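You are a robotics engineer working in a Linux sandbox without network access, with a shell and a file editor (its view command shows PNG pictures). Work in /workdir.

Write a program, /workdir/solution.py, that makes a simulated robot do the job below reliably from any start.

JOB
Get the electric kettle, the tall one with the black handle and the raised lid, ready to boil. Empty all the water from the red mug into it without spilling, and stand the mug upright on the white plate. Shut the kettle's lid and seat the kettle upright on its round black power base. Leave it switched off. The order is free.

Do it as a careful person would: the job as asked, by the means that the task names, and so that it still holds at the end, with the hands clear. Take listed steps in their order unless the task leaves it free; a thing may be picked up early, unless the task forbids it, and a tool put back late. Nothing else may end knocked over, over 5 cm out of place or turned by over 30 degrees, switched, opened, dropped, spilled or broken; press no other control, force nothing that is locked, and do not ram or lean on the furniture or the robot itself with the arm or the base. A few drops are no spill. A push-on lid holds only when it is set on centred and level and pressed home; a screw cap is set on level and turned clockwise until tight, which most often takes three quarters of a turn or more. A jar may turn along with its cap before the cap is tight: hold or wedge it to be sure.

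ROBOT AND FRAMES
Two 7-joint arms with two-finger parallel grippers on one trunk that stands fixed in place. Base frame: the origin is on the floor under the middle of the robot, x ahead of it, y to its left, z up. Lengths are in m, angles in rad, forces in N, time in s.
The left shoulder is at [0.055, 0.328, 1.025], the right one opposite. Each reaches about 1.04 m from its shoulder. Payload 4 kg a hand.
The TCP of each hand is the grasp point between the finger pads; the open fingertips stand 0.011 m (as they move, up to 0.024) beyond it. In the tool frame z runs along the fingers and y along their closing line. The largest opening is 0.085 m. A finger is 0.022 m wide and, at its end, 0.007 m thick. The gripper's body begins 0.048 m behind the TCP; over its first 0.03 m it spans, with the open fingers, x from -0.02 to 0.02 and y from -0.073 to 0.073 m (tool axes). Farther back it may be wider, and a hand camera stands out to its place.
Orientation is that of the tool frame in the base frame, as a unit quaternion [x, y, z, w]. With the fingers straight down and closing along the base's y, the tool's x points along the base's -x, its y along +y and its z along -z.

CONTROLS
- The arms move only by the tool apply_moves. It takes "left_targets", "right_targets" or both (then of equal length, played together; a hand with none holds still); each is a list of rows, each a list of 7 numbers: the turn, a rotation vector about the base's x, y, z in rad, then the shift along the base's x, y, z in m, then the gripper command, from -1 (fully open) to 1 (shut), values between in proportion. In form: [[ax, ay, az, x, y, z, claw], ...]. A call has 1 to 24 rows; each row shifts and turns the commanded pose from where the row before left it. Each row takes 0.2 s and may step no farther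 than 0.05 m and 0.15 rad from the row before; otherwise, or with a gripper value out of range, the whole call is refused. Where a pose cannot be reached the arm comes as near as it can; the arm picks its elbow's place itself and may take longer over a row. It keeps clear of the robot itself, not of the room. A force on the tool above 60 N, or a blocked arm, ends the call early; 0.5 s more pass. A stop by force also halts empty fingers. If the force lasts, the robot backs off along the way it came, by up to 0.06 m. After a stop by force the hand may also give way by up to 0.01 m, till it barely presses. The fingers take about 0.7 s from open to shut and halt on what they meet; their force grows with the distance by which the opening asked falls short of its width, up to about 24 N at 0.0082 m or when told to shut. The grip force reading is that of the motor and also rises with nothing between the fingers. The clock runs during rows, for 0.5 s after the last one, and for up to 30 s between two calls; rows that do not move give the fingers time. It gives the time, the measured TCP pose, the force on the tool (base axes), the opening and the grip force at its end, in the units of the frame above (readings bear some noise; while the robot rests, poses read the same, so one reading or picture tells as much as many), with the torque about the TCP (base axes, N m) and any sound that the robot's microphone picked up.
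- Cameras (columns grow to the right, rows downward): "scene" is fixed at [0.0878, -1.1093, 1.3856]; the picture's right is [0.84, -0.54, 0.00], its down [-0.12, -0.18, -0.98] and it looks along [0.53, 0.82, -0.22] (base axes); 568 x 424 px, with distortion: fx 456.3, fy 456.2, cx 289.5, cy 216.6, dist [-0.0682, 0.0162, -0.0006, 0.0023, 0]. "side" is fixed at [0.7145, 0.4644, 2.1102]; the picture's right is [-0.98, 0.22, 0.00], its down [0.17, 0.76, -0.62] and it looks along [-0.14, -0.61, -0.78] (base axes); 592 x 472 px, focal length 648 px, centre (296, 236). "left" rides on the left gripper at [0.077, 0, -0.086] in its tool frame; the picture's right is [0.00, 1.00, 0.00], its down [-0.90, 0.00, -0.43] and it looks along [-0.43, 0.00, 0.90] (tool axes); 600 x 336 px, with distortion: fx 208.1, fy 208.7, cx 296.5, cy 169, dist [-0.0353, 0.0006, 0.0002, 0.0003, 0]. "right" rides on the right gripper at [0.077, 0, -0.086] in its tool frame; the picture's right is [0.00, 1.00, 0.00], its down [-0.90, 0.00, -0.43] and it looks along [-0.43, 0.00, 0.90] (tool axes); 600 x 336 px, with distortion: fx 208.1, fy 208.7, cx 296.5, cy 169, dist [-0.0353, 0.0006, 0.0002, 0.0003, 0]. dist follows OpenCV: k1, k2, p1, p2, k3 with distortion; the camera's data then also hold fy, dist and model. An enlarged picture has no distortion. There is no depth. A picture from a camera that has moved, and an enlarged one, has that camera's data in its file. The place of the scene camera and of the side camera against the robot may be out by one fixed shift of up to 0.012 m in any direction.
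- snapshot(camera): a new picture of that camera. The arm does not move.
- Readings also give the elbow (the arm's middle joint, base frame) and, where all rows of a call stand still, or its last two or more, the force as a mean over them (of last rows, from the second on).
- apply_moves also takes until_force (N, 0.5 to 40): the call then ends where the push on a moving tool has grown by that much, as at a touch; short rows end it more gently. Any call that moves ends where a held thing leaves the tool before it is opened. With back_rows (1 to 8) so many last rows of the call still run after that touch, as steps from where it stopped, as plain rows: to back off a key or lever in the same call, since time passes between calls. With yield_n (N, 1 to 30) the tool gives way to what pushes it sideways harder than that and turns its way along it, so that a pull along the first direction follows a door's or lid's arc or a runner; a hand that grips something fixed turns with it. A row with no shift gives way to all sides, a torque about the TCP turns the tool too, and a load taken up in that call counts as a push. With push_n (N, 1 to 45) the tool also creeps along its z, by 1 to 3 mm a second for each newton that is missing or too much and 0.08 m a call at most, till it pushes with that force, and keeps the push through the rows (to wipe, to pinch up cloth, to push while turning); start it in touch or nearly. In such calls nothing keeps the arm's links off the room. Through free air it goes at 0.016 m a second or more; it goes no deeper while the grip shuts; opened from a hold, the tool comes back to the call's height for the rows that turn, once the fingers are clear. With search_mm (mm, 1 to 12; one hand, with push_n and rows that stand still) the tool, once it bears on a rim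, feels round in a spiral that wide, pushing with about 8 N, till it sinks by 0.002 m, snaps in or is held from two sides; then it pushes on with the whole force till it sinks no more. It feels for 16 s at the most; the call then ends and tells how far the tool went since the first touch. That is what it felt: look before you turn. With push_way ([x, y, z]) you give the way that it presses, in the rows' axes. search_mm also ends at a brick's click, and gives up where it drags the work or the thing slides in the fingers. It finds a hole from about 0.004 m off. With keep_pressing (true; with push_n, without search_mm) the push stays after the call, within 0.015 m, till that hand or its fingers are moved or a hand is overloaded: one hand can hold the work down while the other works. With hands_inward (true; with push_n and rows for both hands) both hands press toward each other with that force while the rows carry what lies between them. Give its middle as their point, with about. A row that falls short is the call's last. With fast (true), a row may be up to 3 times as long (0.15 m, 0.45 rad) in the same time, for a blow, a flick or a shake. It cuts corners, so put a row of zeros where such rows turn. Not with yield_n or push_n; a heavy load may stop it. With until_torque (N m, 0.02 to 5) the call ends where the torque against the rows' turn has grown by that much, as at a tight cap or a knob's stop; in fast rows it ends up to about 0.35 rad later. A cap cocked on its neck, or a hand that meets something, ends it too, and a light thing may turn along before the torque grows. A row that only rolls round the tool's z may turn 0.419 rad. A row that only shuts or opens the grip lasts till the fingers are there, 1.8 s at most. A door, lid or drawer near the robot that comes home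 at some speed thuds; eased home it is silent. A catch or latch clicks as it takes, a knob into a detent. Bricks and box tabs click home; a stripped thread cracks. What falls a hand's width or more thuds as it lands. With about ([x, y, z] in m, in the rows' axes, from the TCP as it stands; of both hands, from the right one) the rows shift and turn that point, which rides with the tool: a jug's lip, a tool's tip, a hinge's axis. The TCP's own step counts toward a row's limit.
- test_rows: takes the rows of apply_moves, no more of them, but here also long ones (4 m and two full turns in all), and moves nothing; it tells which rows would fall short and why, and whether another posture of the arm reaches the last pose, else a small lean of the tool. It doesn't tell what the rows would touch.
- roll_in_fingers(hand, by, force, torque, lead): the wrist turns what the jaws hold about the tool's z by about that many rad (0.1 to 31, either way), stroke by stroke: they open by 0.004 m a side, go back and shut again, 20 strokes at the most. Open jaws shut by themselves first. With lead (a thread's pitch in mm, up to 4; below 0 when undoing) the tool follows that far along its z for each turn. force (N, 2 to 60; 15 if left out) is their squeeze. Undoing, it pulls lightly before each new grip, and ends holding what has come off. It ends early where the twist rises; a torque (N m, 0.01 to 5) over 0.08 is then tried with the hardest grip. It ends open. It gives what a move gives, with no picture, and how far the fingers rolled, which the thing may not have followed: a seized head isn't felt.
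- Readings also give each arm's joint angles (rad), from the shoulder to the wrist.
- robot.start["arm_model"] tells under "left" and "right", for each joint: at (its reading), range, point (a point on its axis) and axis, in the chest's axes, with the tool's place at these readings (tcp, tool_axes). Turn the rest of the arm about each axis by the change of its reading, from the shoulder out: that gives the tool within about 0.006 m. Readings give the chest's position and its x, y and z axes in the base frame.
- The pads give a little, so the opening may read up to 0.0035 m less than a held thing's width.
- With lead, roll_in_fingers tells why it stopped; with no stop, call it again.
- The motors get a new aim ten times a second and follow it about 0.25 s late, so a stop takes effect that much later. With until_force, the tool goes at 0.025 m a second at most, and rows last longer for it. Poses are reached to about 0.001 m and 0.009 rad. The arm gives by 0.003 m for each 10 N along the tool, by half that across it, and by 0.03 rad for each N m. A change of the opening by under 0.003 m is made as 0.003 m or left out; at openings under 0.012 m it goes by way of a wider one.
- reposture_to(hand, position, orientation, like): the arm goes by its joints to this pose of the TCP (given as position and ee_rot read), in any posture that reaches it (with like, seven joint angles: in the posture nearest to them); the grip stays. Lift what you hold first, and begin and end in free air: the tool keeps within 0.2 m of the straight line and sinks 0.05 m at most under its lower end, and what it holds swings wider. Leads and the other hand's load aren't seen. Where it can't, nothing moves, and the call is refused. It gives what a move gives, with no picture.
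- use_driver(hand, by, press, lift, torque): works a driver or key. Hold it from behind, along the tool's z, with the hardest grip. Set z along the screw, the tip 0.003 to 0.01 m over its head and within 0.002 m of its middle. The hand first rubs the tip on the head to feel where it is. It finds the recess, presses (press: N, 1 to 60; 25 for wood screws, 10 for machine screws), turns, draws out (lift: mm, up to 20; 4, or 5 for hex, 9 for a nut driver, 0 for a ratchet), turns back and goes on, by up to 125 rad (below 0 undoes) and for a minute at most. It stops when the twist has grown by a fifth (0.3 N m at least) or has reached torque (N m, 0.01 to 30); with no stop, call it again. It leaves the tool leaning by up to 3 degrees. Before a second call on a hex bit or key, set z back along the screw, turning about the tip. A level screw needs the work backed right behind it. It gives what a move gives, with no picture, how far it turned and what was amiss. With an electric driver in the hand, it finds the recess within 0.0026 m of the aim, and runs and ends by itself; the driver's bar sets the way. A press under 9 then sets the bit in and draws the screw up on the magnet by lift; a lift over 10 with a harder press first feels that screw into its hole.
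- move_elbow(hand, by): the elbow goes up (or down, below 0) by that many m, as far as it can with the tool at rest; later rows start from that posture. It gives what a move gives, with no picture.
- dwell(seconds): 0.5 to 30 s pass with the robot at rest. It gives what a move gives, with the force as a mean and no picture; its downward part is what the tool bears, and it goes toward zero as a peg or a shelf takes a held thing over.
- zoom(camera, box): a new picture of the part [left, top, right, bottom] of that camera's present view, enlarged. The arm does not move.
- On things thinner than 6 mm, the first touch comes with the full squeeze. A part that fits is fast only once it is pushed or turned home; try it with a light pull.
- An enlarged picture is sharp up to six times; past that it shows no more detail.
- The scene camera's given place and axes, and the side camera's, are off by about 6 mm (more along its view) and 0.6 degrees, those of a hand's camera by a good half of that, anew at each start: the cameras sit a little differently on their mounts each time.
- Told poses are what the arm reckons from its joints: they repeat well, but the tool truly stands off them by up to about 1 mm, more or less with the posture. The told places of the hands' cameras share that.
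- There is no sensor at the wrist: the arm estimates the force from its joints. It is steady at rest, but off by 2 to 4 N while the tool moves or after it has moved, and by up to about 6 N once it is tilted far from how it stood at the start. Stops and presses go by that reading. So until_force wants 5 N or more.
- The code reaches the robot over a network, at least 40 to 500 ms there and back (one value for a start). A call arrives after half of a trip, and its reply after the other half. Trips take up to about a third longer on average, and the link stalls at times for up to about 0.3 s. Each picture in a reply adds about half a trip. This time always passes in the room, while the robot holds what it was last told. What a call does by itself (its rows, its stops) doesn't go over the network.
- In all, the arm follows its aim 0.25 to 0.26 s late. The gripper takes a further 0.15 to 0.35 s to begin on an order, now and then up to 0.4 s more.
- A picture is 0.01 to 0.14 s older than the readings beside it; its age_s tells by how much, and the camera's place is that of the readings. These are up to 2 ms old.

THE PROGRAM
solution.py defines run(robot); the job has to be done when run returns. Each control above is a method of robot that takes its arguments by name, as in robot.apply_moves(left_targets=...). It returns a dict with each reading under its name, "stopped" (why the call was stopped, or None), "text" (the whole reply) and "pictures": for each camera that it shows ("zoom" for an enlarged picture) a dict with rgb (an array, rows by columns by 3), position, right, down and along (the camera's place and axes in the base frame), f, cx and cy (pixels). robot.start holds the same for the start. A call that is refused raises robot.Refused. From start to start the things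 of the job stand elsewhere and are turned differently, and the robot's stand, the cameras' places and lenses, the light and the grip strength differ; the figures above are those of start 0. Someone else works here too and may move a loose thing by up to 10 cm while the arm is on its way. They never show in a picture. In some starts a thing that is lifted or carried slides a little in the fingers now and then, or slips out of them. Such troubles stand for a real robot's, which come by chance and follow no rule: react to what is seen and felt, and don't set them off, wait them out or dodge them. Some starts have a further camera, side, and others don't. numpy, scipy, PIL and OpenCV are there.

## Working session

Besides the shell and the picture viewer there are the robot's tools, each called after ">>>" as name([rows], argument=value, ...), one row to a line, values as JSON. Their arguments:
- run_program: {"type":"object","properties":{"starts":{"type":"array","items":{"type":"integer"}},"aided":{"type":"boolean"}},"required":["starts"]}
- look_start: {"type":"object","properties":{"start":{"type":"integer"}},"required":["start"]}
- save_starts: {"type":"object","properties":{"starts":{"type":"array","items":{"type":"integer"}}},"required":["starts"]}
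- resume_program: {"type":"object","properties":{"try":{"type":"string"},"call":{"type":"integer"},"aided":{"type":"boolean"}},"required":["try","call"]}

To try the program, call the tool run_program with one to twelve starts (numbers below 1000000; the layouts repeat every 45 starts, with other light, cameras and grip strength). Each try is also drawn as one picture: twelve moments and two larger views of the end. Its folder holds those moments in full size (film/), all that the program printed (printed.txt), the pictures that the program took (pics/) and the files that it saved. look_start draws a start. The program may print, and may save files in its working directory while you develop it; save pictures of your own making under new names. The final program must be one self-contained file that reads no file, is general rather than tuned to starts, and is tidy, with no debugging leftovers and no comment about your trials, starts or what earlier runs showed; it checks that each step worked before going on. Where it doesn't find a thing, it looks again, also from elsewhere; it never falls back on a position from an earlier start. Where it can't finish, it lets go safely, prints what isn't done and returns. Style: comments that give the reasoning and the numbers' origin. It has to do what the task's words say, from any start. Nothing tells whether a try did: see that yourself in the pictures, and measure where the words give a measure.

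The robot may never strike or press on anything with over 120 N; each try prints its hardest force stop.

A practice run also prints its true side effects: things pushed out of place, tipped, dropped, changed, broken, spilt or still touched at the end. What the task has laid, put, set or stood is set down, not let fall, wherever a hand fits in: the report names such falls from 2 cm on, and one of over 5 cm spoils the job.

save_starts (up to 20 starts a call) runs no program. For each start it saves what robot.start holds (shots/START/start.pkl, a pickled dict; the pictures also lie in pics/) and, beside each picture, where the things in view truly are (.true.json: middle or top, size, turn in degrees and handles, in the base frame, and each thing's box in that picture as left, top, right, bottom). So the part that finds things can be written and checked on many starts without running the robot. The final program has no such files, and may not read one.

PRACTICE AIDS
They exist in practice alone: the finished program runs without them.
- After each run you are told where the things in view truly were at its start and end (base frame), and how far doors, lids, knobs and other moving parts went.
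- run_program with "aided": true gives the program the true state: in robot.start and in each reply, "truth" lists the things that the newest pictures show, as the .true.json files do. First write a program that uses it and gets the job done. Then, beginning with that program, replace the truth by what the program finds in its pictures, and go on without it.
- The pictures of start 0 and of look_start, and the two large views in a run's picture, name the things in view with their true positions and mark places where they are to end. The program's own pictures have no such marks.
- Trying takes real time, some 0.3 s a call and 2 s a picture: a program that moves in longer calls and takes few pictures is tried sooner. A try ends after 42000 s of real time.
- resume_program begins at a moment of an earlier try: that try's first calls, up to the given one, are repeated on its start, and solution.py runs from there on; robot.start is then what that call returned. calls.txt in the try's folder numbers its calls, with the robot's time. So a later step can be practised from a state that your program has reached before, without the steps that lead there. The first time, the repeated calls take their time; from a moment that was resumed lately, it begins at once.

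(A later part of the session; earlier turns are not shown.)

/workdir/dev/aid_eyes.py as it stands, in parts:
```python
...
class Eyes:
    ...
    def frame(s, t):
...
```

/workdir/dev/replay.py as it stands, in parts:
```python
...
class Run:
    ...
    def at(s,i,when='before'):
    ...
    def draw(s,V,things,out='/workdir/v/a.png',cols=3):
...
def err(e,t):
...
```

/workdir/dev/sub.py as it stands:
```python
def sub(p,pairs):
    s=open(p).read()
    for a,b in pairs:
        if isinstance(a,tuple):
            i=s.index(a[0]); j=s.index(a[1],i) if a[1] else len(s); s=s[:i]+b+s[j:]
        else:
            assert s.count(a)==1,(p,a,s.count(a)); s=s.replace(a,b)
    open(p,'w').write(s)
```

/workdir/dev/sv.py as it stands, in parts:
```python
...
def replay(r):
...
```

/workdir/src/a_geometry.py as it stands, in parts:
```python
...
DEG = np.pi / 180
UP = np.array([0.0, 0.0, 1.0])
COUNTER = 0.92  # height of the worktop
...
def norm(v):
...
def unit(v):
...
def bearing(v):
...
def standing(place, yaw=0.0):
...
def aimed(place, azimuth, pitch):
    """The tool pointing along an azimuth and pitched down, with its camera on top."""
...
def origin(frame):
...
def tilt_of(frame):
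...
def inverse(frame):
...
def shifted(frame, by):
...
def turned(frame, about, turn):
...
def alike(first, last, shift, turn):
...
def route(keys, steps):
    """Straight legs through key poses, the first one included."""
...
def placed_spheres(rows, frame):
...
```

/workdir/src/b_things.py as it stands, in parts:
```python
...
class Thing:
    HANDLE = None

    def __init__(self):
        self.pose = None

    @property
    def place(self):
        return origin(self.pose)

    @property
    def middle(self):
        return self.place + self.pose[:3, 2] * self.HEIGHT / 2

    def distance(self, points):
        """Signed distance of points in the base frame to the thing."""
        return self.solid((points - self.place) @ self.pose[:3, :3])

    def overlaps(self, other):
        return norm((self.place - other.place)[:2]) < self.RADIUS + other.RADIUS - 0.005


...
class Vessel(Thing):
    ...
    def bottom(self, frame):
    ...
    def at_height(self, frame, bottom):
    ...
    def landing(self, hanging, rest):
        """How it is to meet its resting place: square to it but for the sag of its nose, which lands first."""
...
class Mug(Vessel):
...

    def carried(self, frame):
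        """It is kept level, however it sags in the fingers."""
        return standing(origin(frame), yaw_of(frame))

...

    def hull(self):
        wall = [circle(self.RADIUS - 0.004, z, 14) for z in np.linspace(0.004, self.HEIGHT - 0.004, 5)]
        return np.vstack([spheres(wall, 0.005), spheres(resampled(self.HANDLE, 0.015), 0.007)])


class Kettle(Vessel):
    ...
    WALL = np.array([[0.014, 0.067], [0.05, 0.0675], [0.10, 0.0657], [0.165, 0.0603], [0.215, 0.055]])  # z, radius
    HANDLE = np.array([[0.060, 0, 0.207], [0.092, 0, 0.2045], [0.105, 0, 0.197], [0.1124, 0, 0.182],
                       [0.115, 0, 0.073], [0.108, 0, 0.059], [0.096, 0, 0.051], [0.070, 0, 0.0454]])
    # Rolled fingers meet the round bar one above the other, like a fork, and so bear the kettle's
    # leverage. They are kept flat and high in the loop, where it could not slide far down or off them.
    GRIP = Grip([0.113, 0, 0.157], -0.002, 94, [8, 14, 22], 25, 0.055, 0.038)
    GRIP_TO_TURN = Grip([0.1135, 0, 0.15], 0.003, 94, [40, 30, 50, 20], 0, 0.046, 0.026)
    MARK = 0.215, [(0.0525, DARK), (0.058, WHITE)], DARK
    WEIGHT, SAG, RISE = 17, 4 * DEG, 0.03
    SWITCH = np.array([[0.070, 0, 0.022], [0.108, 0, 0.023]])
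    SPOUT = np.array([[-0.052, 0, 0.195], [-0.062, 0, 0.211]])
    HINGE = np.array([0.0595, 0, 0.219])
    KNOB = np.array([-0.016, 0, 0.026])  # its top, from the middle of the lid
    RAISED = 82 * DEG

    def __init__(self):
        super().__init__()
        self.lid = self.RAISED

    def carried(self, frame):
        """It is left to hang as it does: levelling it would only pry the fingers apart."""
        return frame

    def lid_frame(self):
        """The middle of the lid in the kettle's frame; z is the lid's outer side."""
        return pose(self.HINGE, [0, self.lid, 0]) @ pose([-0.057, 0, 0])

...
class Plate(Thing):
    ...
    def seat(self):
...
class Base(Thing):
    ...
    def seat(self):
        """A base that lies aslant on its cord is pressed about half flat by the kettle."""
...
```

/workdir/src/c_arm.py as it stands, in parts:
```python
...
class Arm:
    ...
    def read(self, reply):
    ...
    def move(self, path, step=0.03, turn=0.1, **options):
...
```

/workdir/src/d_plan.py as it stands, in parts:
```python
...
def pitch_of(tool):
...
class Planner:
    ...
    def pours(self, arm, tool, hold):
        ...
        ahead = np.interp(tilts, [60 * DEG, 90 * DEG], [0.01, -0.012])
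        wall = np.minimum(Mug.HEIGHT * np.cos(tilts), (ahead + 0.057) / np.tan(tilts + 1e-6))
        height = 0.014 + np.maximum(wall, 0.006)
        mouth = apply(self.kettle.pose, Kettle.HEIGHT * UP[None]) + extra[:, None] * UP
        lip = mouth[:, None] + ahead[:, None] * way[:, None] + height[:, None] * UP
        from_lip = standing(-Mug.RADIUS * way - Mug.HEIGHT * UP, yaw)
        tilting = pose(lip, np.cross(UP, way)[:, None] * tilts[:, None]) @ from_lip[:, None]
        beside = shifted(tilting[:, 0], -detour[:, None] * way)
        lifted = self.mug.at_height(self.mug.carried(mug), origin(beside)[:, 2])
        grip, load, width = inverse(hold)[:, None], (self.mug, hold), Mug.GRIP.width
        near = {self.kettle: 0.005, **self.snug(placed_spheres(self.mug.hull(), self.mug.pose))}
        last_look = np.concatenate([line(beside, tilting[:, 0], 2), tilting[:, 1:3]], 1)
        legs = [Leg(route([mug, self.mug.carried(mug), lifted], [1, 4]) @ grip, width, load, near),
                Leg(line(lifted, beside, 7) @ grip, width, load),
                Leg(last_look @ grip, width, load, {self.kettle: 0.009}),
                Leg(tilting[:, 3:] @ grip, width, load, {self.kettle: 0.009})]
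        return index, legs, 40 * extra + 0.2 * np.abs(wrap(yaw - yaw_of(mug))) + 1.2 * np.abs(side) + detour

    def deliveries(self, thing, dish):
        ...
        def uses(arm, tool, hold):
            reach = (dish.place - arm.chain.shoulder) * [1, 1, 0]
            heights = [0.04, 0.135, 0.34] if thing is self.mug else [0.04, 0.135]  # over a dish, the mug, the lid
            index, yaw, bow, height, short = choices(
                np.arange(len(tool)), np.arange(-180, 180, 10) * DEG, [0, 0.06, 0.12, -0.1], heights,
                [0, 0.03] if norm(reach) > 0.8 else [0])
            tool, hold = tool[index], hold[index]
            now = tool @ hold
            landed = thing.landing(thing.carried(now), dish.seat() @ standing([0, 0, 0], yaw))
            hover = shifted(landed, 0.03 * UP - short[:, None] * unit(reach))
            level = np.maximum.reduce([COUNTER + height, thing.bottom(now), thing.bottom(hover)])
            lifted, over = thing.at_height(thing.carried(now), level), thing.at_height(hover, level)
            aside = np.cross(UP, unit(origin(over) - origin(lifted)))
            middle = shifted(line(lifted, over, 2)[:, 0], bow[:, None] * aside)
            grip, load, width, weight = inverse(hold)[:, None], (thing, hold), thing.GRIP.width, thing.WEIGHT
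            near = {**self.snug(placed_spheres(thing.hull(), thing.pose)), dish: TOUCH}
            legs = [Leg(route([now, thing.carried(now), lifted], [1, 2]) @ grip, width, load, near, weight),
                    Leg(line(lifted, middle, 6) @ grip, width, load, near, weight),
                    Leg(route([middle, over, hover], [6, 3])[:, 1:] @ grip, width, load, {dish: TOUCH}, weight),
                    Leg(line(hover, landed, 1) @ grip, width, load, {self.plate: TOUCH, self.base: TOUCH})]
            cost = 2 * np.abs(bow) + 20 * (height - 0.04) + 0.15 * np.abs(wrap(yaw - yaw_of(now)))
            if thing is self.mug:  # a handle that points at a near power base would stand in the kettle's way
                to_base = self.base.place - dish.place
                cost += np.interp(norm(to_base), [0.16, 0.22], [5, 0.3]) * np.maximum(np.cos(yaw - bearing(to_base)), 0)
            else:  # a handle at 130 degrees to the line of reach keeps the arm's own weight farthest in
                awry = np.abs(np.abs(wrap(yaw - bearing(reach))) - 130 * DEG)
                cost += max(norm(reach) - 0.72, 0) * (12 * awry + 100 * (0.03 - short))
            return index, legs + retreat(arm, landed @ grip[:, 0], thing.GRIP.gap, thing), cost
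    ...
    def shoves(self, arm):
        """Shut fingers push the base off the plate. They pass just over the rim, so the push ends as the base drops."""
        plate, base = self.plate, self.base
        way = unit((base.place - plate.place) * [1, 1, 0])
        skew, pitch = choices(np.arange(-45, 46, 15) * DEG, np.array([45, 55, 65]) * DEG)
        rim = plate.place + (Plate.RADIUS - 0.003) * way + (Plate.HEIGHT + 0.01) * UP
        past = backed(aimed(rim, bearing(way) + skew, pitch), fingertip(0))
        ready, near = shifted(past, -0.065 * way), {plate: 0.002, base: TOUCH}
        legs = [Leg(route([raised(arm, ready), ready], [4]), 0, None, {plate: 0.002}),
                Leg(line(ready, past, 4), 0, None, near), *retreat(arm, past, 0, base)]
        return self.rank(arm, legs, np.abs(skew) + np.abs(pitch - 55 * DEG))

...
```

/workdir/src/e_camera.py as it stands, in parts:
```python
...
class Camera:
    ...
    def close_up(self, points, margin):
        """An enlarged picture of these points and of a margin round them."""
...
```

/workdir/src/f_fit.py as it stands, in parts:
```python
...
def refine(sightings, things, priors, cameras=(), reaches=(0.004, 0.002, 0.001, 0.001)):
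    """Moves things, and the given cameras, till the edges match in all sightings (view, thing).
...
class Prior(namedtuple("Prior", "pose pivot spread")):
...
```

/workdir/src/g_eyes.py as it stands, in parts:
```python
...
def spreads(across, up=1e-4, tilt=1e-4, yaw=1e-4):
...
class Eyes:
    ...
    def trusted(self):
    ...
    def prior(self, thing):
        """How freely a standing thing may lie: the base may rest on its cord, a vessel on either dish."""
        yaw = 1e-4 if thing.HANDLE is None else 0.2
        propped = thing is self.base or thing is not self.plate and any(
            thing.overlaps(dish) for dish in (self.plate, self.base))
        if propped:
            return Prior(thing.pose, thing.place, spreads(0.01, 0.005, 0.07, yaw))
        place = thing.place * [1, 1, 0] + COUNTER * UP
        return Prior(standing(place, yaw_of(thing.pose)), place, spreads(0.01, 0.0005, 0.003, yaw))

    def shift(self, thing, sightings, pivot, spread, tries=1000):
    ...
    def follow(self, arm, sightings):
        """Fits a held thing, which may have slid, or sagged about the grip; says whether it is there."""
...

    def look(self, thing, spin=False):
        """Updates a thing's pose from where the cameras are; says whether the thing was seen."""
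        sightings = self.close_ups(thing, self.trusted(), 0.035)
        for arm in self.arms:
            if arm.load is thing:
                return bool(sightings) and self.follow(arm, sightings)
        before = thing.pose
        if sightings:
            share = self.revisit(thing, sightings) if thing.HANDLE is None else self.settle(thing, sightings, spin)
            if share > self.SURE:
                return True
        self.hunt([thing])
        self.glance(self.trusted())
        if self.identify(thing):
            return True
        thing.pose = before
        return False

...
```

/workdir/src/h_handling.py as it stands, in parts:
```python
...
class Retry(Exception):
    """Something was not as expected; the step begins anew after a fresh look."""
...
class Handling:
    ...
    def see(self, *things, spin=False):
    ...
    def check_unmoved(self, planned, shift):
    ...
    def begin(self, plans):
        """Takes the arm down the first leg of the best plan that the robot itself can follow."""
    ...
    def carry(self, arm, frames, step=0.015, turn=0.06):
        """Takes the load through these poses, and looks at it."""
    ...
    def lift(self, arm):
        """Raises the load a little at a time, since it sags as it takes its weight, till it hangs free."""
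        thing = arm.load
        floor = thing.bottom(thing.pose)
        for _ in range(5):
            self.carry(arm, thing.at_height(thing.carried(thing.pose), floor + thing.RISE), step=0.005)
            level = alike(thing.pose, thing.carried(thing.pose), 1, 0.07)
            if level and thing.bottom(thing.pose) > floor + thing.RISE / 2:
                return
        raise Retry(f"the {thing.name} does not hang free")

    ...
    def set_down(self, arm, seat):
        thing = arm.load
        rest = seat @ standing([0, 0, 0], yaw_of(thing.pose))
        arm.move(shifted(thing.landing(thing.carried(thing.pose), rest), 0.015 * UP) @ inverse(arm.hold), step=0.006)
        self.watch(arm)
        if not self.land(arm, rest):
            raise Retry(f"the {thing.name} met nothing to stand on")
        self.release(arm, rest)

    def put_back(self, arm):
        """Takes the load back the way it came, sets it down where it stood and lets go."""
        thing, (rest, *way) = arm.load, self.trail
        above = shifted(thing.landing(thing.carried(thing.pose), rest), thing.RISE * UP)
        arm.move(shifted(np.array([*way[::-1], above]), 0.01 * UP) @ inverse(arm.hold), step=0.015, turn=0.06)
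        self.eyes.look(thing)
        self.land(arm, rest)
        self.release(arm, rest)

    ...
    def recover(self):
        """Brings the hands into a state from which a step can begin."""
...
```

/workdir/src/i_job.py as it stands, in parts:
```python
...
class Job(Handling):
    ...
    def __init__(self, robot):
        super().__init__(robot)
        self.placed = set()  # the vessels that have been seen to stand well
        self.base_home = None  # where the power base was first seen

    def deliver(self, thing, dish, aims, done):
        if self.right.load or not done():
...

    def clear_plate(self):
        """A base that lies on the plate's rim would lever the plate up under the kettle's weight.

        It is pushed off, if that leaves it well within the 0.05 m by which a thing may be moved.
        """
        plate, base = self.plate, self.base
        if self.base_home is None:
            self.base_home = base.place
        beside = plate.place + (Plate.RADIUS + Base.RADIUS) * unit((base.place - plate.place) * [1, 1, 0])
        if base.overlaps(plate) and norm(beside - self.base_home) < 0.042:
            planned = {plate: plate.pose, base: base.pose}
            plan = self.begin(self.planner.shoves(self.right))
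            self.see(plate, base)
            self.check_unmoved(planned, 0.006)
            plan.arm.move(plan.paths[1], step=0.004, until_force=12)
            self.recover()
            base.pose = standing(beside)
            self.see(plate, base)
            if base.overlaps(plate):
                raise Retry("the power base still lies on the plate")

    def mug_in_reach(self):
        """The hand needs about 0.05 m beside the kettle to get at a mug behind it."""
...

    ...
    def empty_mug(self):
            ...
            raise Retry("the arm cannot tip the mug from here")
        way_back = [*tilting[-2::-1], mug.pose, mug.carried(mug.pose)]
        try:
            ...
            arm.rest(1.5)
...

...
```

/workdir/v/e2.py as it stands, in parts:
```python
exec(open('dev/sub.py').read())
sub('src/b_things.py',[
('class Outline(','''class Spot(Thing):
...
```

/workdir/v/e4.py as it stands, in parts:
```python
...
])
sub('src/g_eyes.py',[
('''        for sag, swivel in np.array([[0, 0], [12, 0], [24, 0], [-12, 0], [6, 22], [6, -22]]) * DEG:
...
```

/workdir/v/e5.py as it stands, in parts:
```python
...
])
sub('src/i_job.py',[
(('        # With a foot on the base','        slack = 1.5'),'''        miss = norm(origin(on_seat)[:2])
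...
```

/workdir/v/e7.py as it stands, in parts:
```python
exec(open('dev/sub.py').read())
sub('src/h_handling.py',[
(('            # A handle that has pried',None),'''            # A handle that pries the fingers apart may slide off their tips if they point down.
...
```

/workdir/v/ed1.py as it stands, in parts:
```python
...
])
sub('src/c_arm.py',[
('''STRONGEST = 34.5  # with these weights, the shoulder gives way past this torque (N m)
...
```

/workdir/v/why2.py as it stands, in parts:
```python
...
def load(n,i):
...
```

```bash
cd /workdir && ls runs | tail -14; grep -n "" runs/028_start1371/out.txt | sed -n 95,175p | cut -c1-200
```

```text
027_start935
027_start985
028_start1080
028_start1127
028_start1174
028_start1220
028_start1268
028_start1315
028_start1371
028_start1423
028_start1474
028_start1528
028_start36
028_start81
95:  365 [251/178]    look kettle ok a0.71/1083 e(-1 1 0) y-26/-26 t0/0  0.4s #62
96:  371 [255/181]    look kettle ok a0.72/1103 e(-1 2 0) y-26/-26 t0/0  2.0s #63
97:  376 [259/184]    look kettle ok a0.72/1069 e(-1 1 0) y-26/-26 t0/0  0.5s #64
98:  384 [261/184] lift right F [-3.  2. -2.] gap 0.0375
99:  387 [265/187]    look kettle ok a0.71/993 e(-0 2 2) y-25/-25 t3/3  HELD gap0.0408 F[ -3.   1. -18.] tq0.93 z0.018 0.5s #65
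100:  387 [265/187] convey right  power base F [ -3.   1. -18.] gap 0.0408
101:  387 [265/187]    go_on 1.3
102:  392 [270/190]    look kettle ok a0.71/992 e(-1 2 2) y-25/-25 t3/3  HELD gap0.0408 F[ -2.   2. -19.] tq0.93 z0.048 0.7s #66
103:  392 [272/192]    look power base ok a0.69/330 e(2 2 -0) t0/0  0.2s #67
104:  403 [277/195]    look kettle NOT SEEN a0.19/960 e(-22 19 28) y-87/-144 t3/50  HELD gap0.0260 F[ -3.   5. -11.] tq0.82 z0.049 3.3s #68
105:  411 [282/198]    look kettle NOT SEEN a0.28/1009 e(-22 19 28) y-87/-144 t3/50  HELD gap0.0260 F[ -3.   5. -11.] tq0.82 z0.049 3.2s #69
106:  419 [284/198] put_back right F [ -3.   5. -11.] gap 0.026
107:  427 [289/201]    look kettle NOT SEEN a0.17/976 e(-93 98 27) y-27/149 t3/30  HELD gap0.0260 F[-7. -2.  6.] tq0.93 z0.051 2.8s #70
108:  441 [295/201] release right  F [-9.  2.  8.] gap 0.0245
109:  444 [308/213]    identify kettle NOT SEEN a0.22/757 e(87 -89 -28) y-17/147 t0/28  3.9s #72
110:  444 [308/213]    look kettle NOT SEEN a0.22/757 e(-96 102 24) y-27/147 t3/28  6.4s #73
111:  459 [322/226]    identify kettle NOT SEEN a0.15/880 e(-265 169 -29) y6/147 t0/31  4.1s #75
112:  459 [322/226]    look kettle NOT SEEN a0.15/880 e(-102 102 23) y-27/147 t3/31  6.4s #76
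113:  459 [322/226]    exit 0.1 [-0.033 -0.072  0.009]
114:  477 [337/239]    identify kettle NOT SEEN a0.15/599 e(68 -427 -28) y-7/157 t0/24  4.2s #78
115:  477 [337/239]    look kettle NOT SEEN a0.15/599 e(-75 143 24) y-27/157 t3/24  6.8s #79
116:  493 [352/253]    identify kettle NOT SEEN a0.21/817 e(5 -14 -25) y1/164 t0/20  4.0s #81
117:  493 [352/253]    look kettle NOT SEEN a0.21/817 e(-73 128 27) y-27/164 t3/20  6.2s #82
118:  493 [352/253]    exit 0.5 [-0.021 -0.045  0.005]
119:  510 [368/267]    identify kettle NOT SEEN a0.22/1091 e(94 -5 -24) y-3/180 t0/18  5.5s #84
120:  510 [368/267]    look kettle NOT SEEN a0.22/1091 e(-61 158 28) y-27/180 t3/18  7.7s #85
121:  529 [382/280]    identify kettle NOT SEEN a0.25/1019 e(87 -17 -25) y-40/176 t0/20  4.9s #87
122:  529 [382/280]    look kettle NOT SEEN a0.25/1019 e(-65 144 27) y-27/176 t3/20  7.9s #88
123:  529 [382/280]    exit 0.7 [0. 0. 0.]
124:  549 [385/280] RETRY the kettle is not seen in the hand [ -2.   4. -17.] 0.0565
125:  549 [385/280]    exit 0.8 [0. 0. 0.]
126:  552 [387/280]     > appl stops so far: 1
127:  552 [387/280]     > appl stopped in row 3 (right hand): the arm was blocked (hand on something outside); the commanded pose is now the measured one
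128:  554 [388/280]     > appl stops so far: 1
129:  554 [388/280] seat_kettle
130:  554 [388/280] stands_on kettle power base 
131:  554 [402/294]    identify kettle NOT SEEN a0.16/857 e(-227 214 -199) y0/167 t0/34  4.2s #90
132:  554 [402/294]    look kettle NOT SEEN a0.16/857 e(-61 142 -147) y-27/167 t3/34  5.4s #91
133:  554 [402/294] RETRY the kettle is not to be seen [ -2.   4. -18.] 0.056
134:  554 [402/294] find
135:  583 [403/294]     > repo heard: thud
136:  583 [403/294]     > repo stops so far: 1
137:  588 [409/298]     > appl stops so far: 1
138:  593 [413/300]     > appl stops so far: 1
139:  593 [417/304]    identify kettle ok a0.70/2046 e(0 2 -0) y-172/-172 t0/0 old  2.5s #95
140:  593 [417/304]    spot [0. 0. 0.]
141:  593 [417/304] seat_kettle
142:  593 [417/304] stands_on kettle power base 
143:  593 [420/307]    look kettle ok a0.67/1291 e(-0 2 -0) y-172/-172 t0/0  0.6s #96
144:  593 [423/310]    look power base ok a0.69/583 e(2 2 -0) t0/0  0.3s #97
145:  593 [423/310]    on seat [-0.206  0.574 -0.013] tilt 0.2 False
146:  593 [426/313]    look mug ok a0.74/265 e(2 1 -1) y113/112 t0/0  0.6s #98
147:  593 [429/316]    look kettle ok a0.68/1291 e(-0 2 -0) y-172/-172 t0/0  2.0s #99
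148:  593 [432/319]    look plate ok a0.98/320 e(2 1 -0) t0/0  0.2s #100
149:  593 [435/322]    look power base ok a0.69/583 e(2 2 -0) t0/0  0.3s #101
150:  593 [435/322] begin 
151:  593 [435/322]    plan right cost 3.2 az 94 pitch 8
152:  628 [437/322]     > appl stops so far: 1
153:  630 [439/322]     > appl stops so far: 1
154:  630 [440/323]    look mug ok a0.82/82 e(2 2 -1) y115/112 t1/0  0.1s #102
155:  630 [443/326]    look kettle ok a0.69/1008 e(-0 2 0) y-172/-172 t0/0  0.5s #103
156:  636 [444/326]     > appl stops so far: 1
157:  636 [447/329]    look kettle ok a0.69/1095 e(-0 2 0) y-172/-172 t0/0  2.1s #104
158:  642 [448/329]     > appl stops so far: 1
159:  642 [451/332]    look kettle ok a0.69/1066 e(-0 2 0) y-172/-172 t0/0  0.5s #105
160:  647 [452/332]     > appl stops so far: 1
161:  649 [453/332]     > appl stops so far: 1
162:  649 [453/332] lift right F [-4.  2.  2.] gap 0.038
163:  653 [454/332]     > appl stops so far: 1
164:  653 [457/335]    look kettle ok a0.72/981 e(-0 2 1) y-173/-174 t3/3  HELD gap0.0408 F[ -2.   3. -16.] tq0.76 z0.021 0.5s #106
165:  653 [457/335] convey right  power base F [ -2.   3. -16.] gap 0.0408
166:  653 [457/335]    go_on 3.7
167:  658 [459/335]     > appl stops so far: 1
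168:  658 [462/338]    look kettle ok a0.70/983 e(0 2 0) y-173/-174 t3/3  HELD gap0.0408 F[ -4.   3. -17.] tq0.77 z0.045 0.6s #107
169:  658 [464/340]    look power base ok a0.70/349 e(2 2 -0) t0/0  0.2s #108
170:  666 [465/340]     > appl stops so far: 1
171:  666 [468/343]    look kettle ok a0.73/899 e(2 2 0) y149/148 t5/5  HELD gap0.0428 F[ -4.   3. -18.] tq0.72 z0.037 0.6s #109
172:  666 [469/344]    look power base ok a0.71/144 e(2 2 -0) t0/0  0.1s #110
173:  675 [470/344]     > appl stops so far: 1
174:  675 [473/347]    look kettle ok a0.73/814 e(3 1 -0) y108/108 t2/2  HELD gap0.0425 F[ -4.   3. -17.] tq0.95 z0.046 0.5s #111
175:  675 [475/349]    look power base ok a0.55/232 e(2 2 -0) t0/0  0.3s #112
```

```bash
cd /workdir && for r in runs/*_start15 runs/*_start842; do echo == $r; grep -n "HELD gap0.0[0-3]\|RETRY\|put_back\|NOT SEEN" $r/out.txt | grep -v "look mug ok" | head -12 | cut -c1-170; done
```

```text
== runs/009_start15
== runs/025_start15
108:  332 [374/284] RETRY the kettle does not stand well on the power base [ 3.  3. -1.] 0.0558
133:  383 [446/344] RETRY the kettle has slid in the fingers [  2.   2. -18.] 0.049
151:  421 [496/380] RETRY the kettle does not stand well on the power base [ 2.  1. -2.] 0.0547
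== runs/026_start15
104:  339 [343/264] RETRY stopped in row 4 (right hand): the held thing left the tool; the commanded pose is now the measured one [  3.   3. -11.] 0.0258
108:  340 [349/268]    look kettle NOT SEEN a0.17/1173 e(-14 -62 45) y129/-148 t10/41  HELD gap0.0258 F[  4.   2. -12.] tq0.77 z0.063 2.7s #68
109:  346 [355/272]    look kettle NOT SEEN a0.16/1137 e(-14 -62 45) y129/-148 t10/41  HELD gap0.0258 F[  4.   2. -12.] tq0.77 z0.063 2.7s #69
110:  352 [357/272] put_back right F [  4.   2. -12.] gap 0.0258
112:  364 [383/290]    identify kettle NOT SEEN a0.25/1457 e(34 74 -26) y116/-162 t0/26  4.5s #71
113:  364 [383/290]    look kettle NOT SEEN a0.25/1457 e(25 -31 38) y131/-162 t7/26  6.9s #72
116:  382 [390/294] RETRY the kettle is not seen in the hand [ 3.  4. -0.] 0.0551
142:  432 [462/354] RETRY the kettle has slid in the fingers [  3.   3. -17.] 0.0425
== runs/027_start842
107:  413 [358/277] RETRY the kettle has slid in the fingers [ -3.   1. -18.] 0.0471
117:  432 [381/296] RETRY the kettle has slid in the fingers [ -3.   1. -17.] 0.0426
127:  450 [406/317] RETRY the kettle has slid in the fingers [ -2.   2. -16.] 0.0426
137:  467 [431/338] RETRY the kettle has slid in the fingers [ -2.   2. -17.] 0.0426
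```

```bash
cd /workdir && python3 - <<'EOF'
exec(open('dev/sub.py').read())
sub('src/b_things.py',[
('''    def carried(self, frame):
        """It is kept level''','''    def carried(self, frame, hold):
        """It is kept level'''),
(('''    def carried(self, frame):
        """It is left to hang''','''    def lid_frame'''),'''    def carried(self, frame, hold):
        """Its nose is left to sag, since levelling it would only pry the fingers apart.

        It hangs on its round bar like a gate on a post, and swings to the side to which the post leans.
        So it leans toward the hand, where the fingers' links stop it; on the far side nothing would.
        """
        across = frame[..., :3, 1]
        lacking = np.sign(hold[..., 2, 1]) * self.LEAN - np.arcsin(across[..., 2])
        return turned(frame, origin(frame), lacking[..., None] * unit(np.cross(across, UP)))

'''),
('    WEIGHT, SAG, RISE = 17, 4 * DEG, 0.03\n','    WEIGHT, SAG, RISE = 17, 4 * DEG, 0.03\n    LEAN = 8 * DEG  # twice what a heavy load bends the arm and twists the grip by\n'),
])
sub('src/d_plan.py',[
('''        lifted = self.mug.at_height(self.mug.carried(mug), origin(beside)[:, 2])
''','''        level = self.mug.carried(mug, hold)
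        lifted = self.mug.at_height(level, origin(beside)[:, 2])
'''),
('route([mug, self.mug.carried(mug), lifted], [1, 4])','route([mug, level, lifted], [1, 4])'),
('''            landed = thing.landing(thing.carried(now), dish.seat() @ standing([0, 0, 0], yaw))
            hover = shifted(landed, 0.03 * UP - short[:, None] * unit(reach))
''','''            hanging = thing.carried(now, hold)
            landed = thing.landing(hanging, dish.seat() @ standing([0, 0, 0], yaw))
            hover = thing.carried(shifted(landed, -short[:, None] * unit(reach)), hold)
            hover = thing.at_height(hover, thing.bottom(landed) + 0.03)
'''),
('thing.at_height(thing.carried(now), level), thing.at_height(hover, level)','thing.at_height(hanging, level), thing.at_height(hover, level)'),
('route([now, thing.carried(now), lifted], [1, 2])','route([now, hanging, lifted], [1, 2])'),
('(Plate.RADIUS - 0.003) * way','(Plate.RADIUS + 0.009) * way'),
])
sub('src/h_handling.py',[
('''            self.carry(arm, thing.at_height(thing.carried(thing.pose), floor + thing.RISE), step=0.005)
            level = alike(thing.pose, thing.carried(thing.pose), 1, 0.07)
            if level and''','''            self.carry(arm, thing.at_height(arm.carried(), floor + thing.RISE), step=0.005)
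            if alike(thing.pose, arm.carried(), 1, 0.07) and'''),
('thing.landing(thing.carried(thing.pose), rest), 0.015','thing.landing(arm.carried(), rest), 0.015'),
('thing.landing(thing.carried(thing.pose), rest), thing.RISE','thing.landing(arm.carried(), rest), thing.RISE'),
])
sub('src/c_arm.py',[
('''    def hull(self):
        return np.vstack([placed_spheres(hand''','''    def carried(self):
        """The pose in which the load is to be carried, at its present place."""
        return self.load.carried(self.load.pose, self.hold)

    def hull(self):
        return np.vstack([placed_spheres(hand'''),
])
sub('src/i_job.py',[
('mug.carried(mug.pose)]','arm.carried()]'),
('''        self.base_home = None  # where the power base was first seen
''','''        self.base_home = None  # where the power base was first seen
        self.shoves_left = 3
'''),
(('''    def clear_plate(self):''','''    def mug_in_reach'''),'''    def base_on_plate(self):
        """On the plate's rim it slants by about 10 degrees; beside it, by no more than its cord makes it."""
        return self.base.overlaps(self.plate) and tilt_of(self.base.pose) > 5 * DEG

    def clear_plate(self):
        """A base that lies on the plate's rim would lever the plate up under the kettle's weight.

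        It is pushed off, if that leaves it well within the 0.05 m by which a thing may be moved.
        The job can be done without this, so it is given up after a few tries.
        """
        plate, base = self.plate, self.base
        if self.base_home is None:
            self.base_home = base.place
        beside = plate.place + (Plate.RADIUS + Base.RADIUS) * unit((base.place - plate.place) * [1, 1, 0])
        if self.shoves_left and self.base_on_plate() and norm(beside - self.base_home) < 0.04:
            self.shoves_left -= 1
            planned = {plate: plate.pose, base: base.pose}
            plan = self.begin(self.planner.shoves(self.right))
            self.see(plate, base)
            self.check_unmoved(planned, 0.006)
            plan.arm.move(plan.paths[1], step=0.004, until_force=12)
            self.recover()
            base.pose = standing(beside)
            self.see(plate, base)
            if self.base_on_plate():
                raise Retry("the power base still lies on the plate")

'''),
])
EOF
grep -n "carried" src/*.py; head -30 runs/028_start36/out.txt | cut -c1-160; head -24 runs/028_start81/out.txt | cut -c1-160
```

```text
src/b_things.py:82:    """A thing that is carried by its handle.
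src/b_things.py:115:    def carried(self, frame, hold):
src/b_things.py:155:    def carried(self, frame, hold):
src/c_arm.py:167:    def carried(self):
src/c_arm.py:168:        """The pose in which the load is to be carried, at its present place."""
src/c_arm.py:169:        return self.load.carried(self.load.pose, self.hold)
src/d_plan.py:271:        level = self.mug.carried(mug, hold)
src/d_plan.py:296:            hanging = thing.carried(now, hold)
src/d_plan.py:298:            hover = thing.carried(shifted(landed, -short[:, None] * unit(reach)), hold)
src/h_handling.py:163:            self.carry(arm, thing.at_height(arm.carried(), floor + thing.RISE), step=0.005)
src/h_handling.py:164:            if alike(thing.pose, arm.carried(), 1, 0.07) and thing.bottom(thing.pose) > floor + thing.RISE / 2:
src/h_handling.py:201:        arm.move(shifted(thing.landing(arm.carried(), rest), 0.015 * UP) @ inverse(arm.hold), step=0.006)
src/h_handling.py:210:        above = shifted(thing.landing(arm.carried(), rest), thing.RISE * UP)
src/i_job.py:77:        way_back = [*tilting[-2::-1], mug.pose, arm.carried()]
    5 [2/0] find
   31 [39/30]    trusted ['right', 'left', 'side']
   31 [39/30]    identify mug ok a0.85/552 e(0 0 0) y131/131 t0/0 old  2.2s #4
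   31 [39/30]    identify kettle ok a0.81/2519 e(1 0 -0) y-120/-120 t0/0 old  4.7s #5
   31 [39/30]    identify plate ok a0.86/686 e(-1 -0 0) t0/0 old  0.4s #6
   31 [39/30]    identify power base ok a0.76/1049 e(-1 -1 1) t10/10 old  0.7s #7
   31 [39/30]    spot [0. 0. 0.]
   31 [39/30] clear_plate
   31 [39/30] begin 
   31 [39/30]    plan right cost 0.4 az 9 pitch 55
   54 [45/32]    look mug ok a0.83/244 e(-0 -1 -0) y132/131 t0/0  0.2s #8
   54 [48/35]    look kettle ok a0.78/1272 e(1 -0 -1) y-120/-120 t0/0  0.7s #9
   59 [52/38]    look plate ok a0.87/211 e(-1 -0 0) t0/0  0.2s #10
   59 [55/41]    look power base ok a0.73/475 e(-1 -1 1) t10/10  0.3s #11
   65 [56/41]    exit 0.0 [-0.07  -0.012  0.037]
   72 [62/44]    look plate ok a0.94/335 e(-1 -0 0) t0/0  0.2s #12
   72 [65/47]    look power base ok a0.76/511 e(-2 -1 0) t3/2  0.3s #13
   72 [65/47] RETRY the power base still lies on the plate [-1. -2.  1.] 0.0
   72 [65/47] clear_plate
   72 [65/47] begin 
   72 [65/47]    plan right cost 0.7 az 9 pitch 45
   77 [71/49]    look mug ok a0.83/237 e(-0 -1 -0) y131/131 t0/0  0.2s #14
   77 [74/52]    look kettle ok a0.82/1179 e(1 -0 -1) y-120/-120 t0/0  0.7s #15
   82 [78/55]    look plate ok a0.90/243 e(-1 -0 0) t0/0  0.2s #16
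   82 [81/58]    look power base ok a0.74/495 e(-2 -1 0) t3/2  0.3s #17
   88 [82/58]    exit 0.1 [-0.073 -0.011  0.031]
   95 [88/61]    look plate ok a0.93/280 e(-1 -0 0) t0/0  0.2s #18
   95 [91/64]    look power base ok a0.74/513 e(-1 -1 0) t3/2  0.4s #19
   95 [91/64] RETRY the power base still lies on the plate [ 0. -1.  2.] 0.0
   95 [91/64] clear_plate
    5 [2/0] find
   37 [42/33]    trusted ['scene', 'right', 'left', 'side']
   37 [42/33]    identify mug ok a0.85/623 e(1 1 0) y132/131 t0/0 old  1.9s #4
   37 [42/33]    identify kettle ok a0.79/2839 e(0 -0 0) y-120/-120 t0/0 old  5.9s #5
   37 [42/33]    identify plate ok a0.89/813 e(1 1 -0) t0/0 old  0.4s #6
   37 [42/33]    identify power base ok a0.77/1228 e(1 0 -1) t10/10 old  0.7s #7
   37 [42/33]    spot [0. 0. 0.]
   37 [42/33] clear_plate
   37 [42/33] begin 
   37 [42/33]    plan right cost 0.5 az 6 pitch 55
   66 [49/36]    look mug ok a0.83/313 e(0 1 0) y132/131 t0/0  0.3s #8
   66 [53/40]    look kettle ok a0.76/1564 e(0 -0 -0) y-120/-120 t0/0  0.8s #9
   74 [58/44]    look plate ok a0.96/286 e(1 1 -0) t0/0  0.2s #10
   74 [62/48]    look power base ok a0.75/659 e(1 0 -1) t10/10  0.4s #11
   82 [63/48]    exit 0.0 [-0.071 -0.007  0.037]
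   88 [70/52]    look plate ok a0.95/455 e(2 1 -0) t0/0  0.3s #12
   88 [74/56]    look power base ok a0.73/687 e(1 0 -0) t2/2  0.5s #13
   88 [74/56] RETRY the power base still lies on the plate [ 5. -1.  0.] 0.0
   88 [74/56] clear_plate
   88 [74/56] begin 
   88 [74/56]    plan right cost 0.7 az 5 pitch 45
   96 [81/59]    look mug ok a0.83/308 e(0 1 0) y131/131 t0/0  0.4s #14
   96 [85/63]    look kettle ok a0.78/1449 e(0 -0 0) y-120/-120 t0/0  0.9s #15
  104 [90/67]    look plate ok a0.93/340 e(2 1 -0) t0/0  0.2s #16
```

```bash
cd /workdir && python3 - <<'EOF'
exec(open('dev/sub.py').read())
sub('src/b_things.py',[
('LEAN = 8 * DEG  # twice what a heavy load bends the arm and twists the grip by','LEAN = 8 * DEG  # well over the few degrees by which it may hang askew by itself'),
('''    HANDLE = None

    def __init__(self):
        self.pose = None
''','''    HANDLE = None
    pose = None
    lifted = False  # whether it has been in the air, and so may have come down on anything
'''),
('''    RAISED = 82 * DEG

    def __init__(self):
        super().__init__()
        self.lid = self.RAISED
''','''    RAISED = 82 * DEG
    lid = RAISED
'''),
])
sub('src/g_eyes.py',[
(('''        """How freely a standing thing may lie''','''        if propped:'''),'''        """How freely a standing thing may lie: the base may rest on its cord, a vessel on that or on a dish."""
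        yaw = 1e-4 if thing.HANDLE is None else 0.2
        propped = thing is self.base or thing.lifted or thing is not self.plate and any(
            thing.overlaps(dish) for dish in (self.plate, self.base))
'''),
('''    def look(self, thing, spin=False):''','''    def recapture(self, arm):
        """Fits a kettle that has swung round its bar to somewhere beyond the fingertips."""
        kettle, grip, tried = self.kettle, origin(arm.pose), []
        sightings = [(camera.close_up(grip[None], 0.25), kettle) for camera in self.trusted() if camera.arm is not arm]
        for height, skew, pitch in product([0.165, 0.19], range(120, 241, 20), range(-45, 16, 15)):
            kettle.pose = arm.pose @ inverse(aimed([0.113, 0, height], skew * DEG, pitch * DEG))
            tried.append((self.shift(kettle, sightings, grip, spreads(0.005, 0.006, 0.08, 0.08), 150), kettle.pose))
        arm.hold = inverse(arm.pose) @ max(tried, key=lambda pair: pair[0])[1]
        self.follow(arm, sightings)

    def look(self, thing, spin=False):'''),
])
EOF
cat > v/rc.py <<'EOF'
exec(open('/workdir/dev/replay.py').read())
for name,ids in (('028_start1371',[68,69,70]),('026_start15',[68,69])):
    R=Run(name)
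    for i in ids:
        e,V=R.at(i); arm=R.arms[0]; k=R.things[1]
        for c in R.E.cameras:
            vs=[v for v in V if v.camera is c]; c.trusted=bool(vs)
            if vs: c.close_up=(lambda v:(lambda *a:v))(vs[0])
        t=time.process_time(); R.E.recapture(arm); t=time.process_time()-t
        sh=refine([(v,k) for v in V if v.camera.arm is not arm],R.things,{k:Prior(k.pose,k.place,spreads(1e-4))},reaches=(.001,))
        g=inverse(arm.hold)
        print(name,i,[v.camera.name for v in V],err(e,k),'share %.2f/%d'%sh,'%.1fs'%t,'tcp',origin(g),'az %.0f pitch %.0f roll %.0f'%(bearing(g[:3,2])/DEG,pitch_of(g)/DEG,np.arcsin(g[2,1])/DEG),'bottom %.3f'%(k.bottom(k.pose)-COUNTER))
        R.draw(V,[k],out='/workdir/v/rc_%s_%d.png'%(name,i))
EOF
python3 v/rc.py
```

```text
028_start1371 68 ['right', 'left', 'side'] e(2 2 1) y-142/-144 t50/50 share 0.71/681 4.1s tcp [ 0.115 -0.002  0.168] az 163 pitch -29 roll 1 bottom 0.000
028_start1371 69 ['right', 'left', 'side'] e(2 2 0) y-142/-144 t50/50 share 0.70/692 4.3s tcp [ 0.115 -0.002  0.168] az 163 pitch -29 roll 1 bottom -0.000
028_start1371 70 ['right', 'left', 'side'] e(-5 61 -22) y-177/149 t30/30 share 0.20/662 5.0s tcp [ 0.099 -0.003  0.189] az -119 pitch -3 roll 2 bottom -0.026
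026_start15 68 ['scene', 'right', 'left', 'side'] e(0 -0 1) y-148/-148 t41/41 share 0.62/1006 6.6s tcp [ 0.132 -0.002  0.175] az 172 pitch -10 roll -0 bottom -0.000
026_start15 69 ['scene', 'right', 'left', 'side'] e(0 -0 1) y-148/-148 t41/41 share 0.63/961 6.2s tcp [ 0.132 -0.002  0.174] az 172 pitch -11 roll -0 bottom -0.000
```

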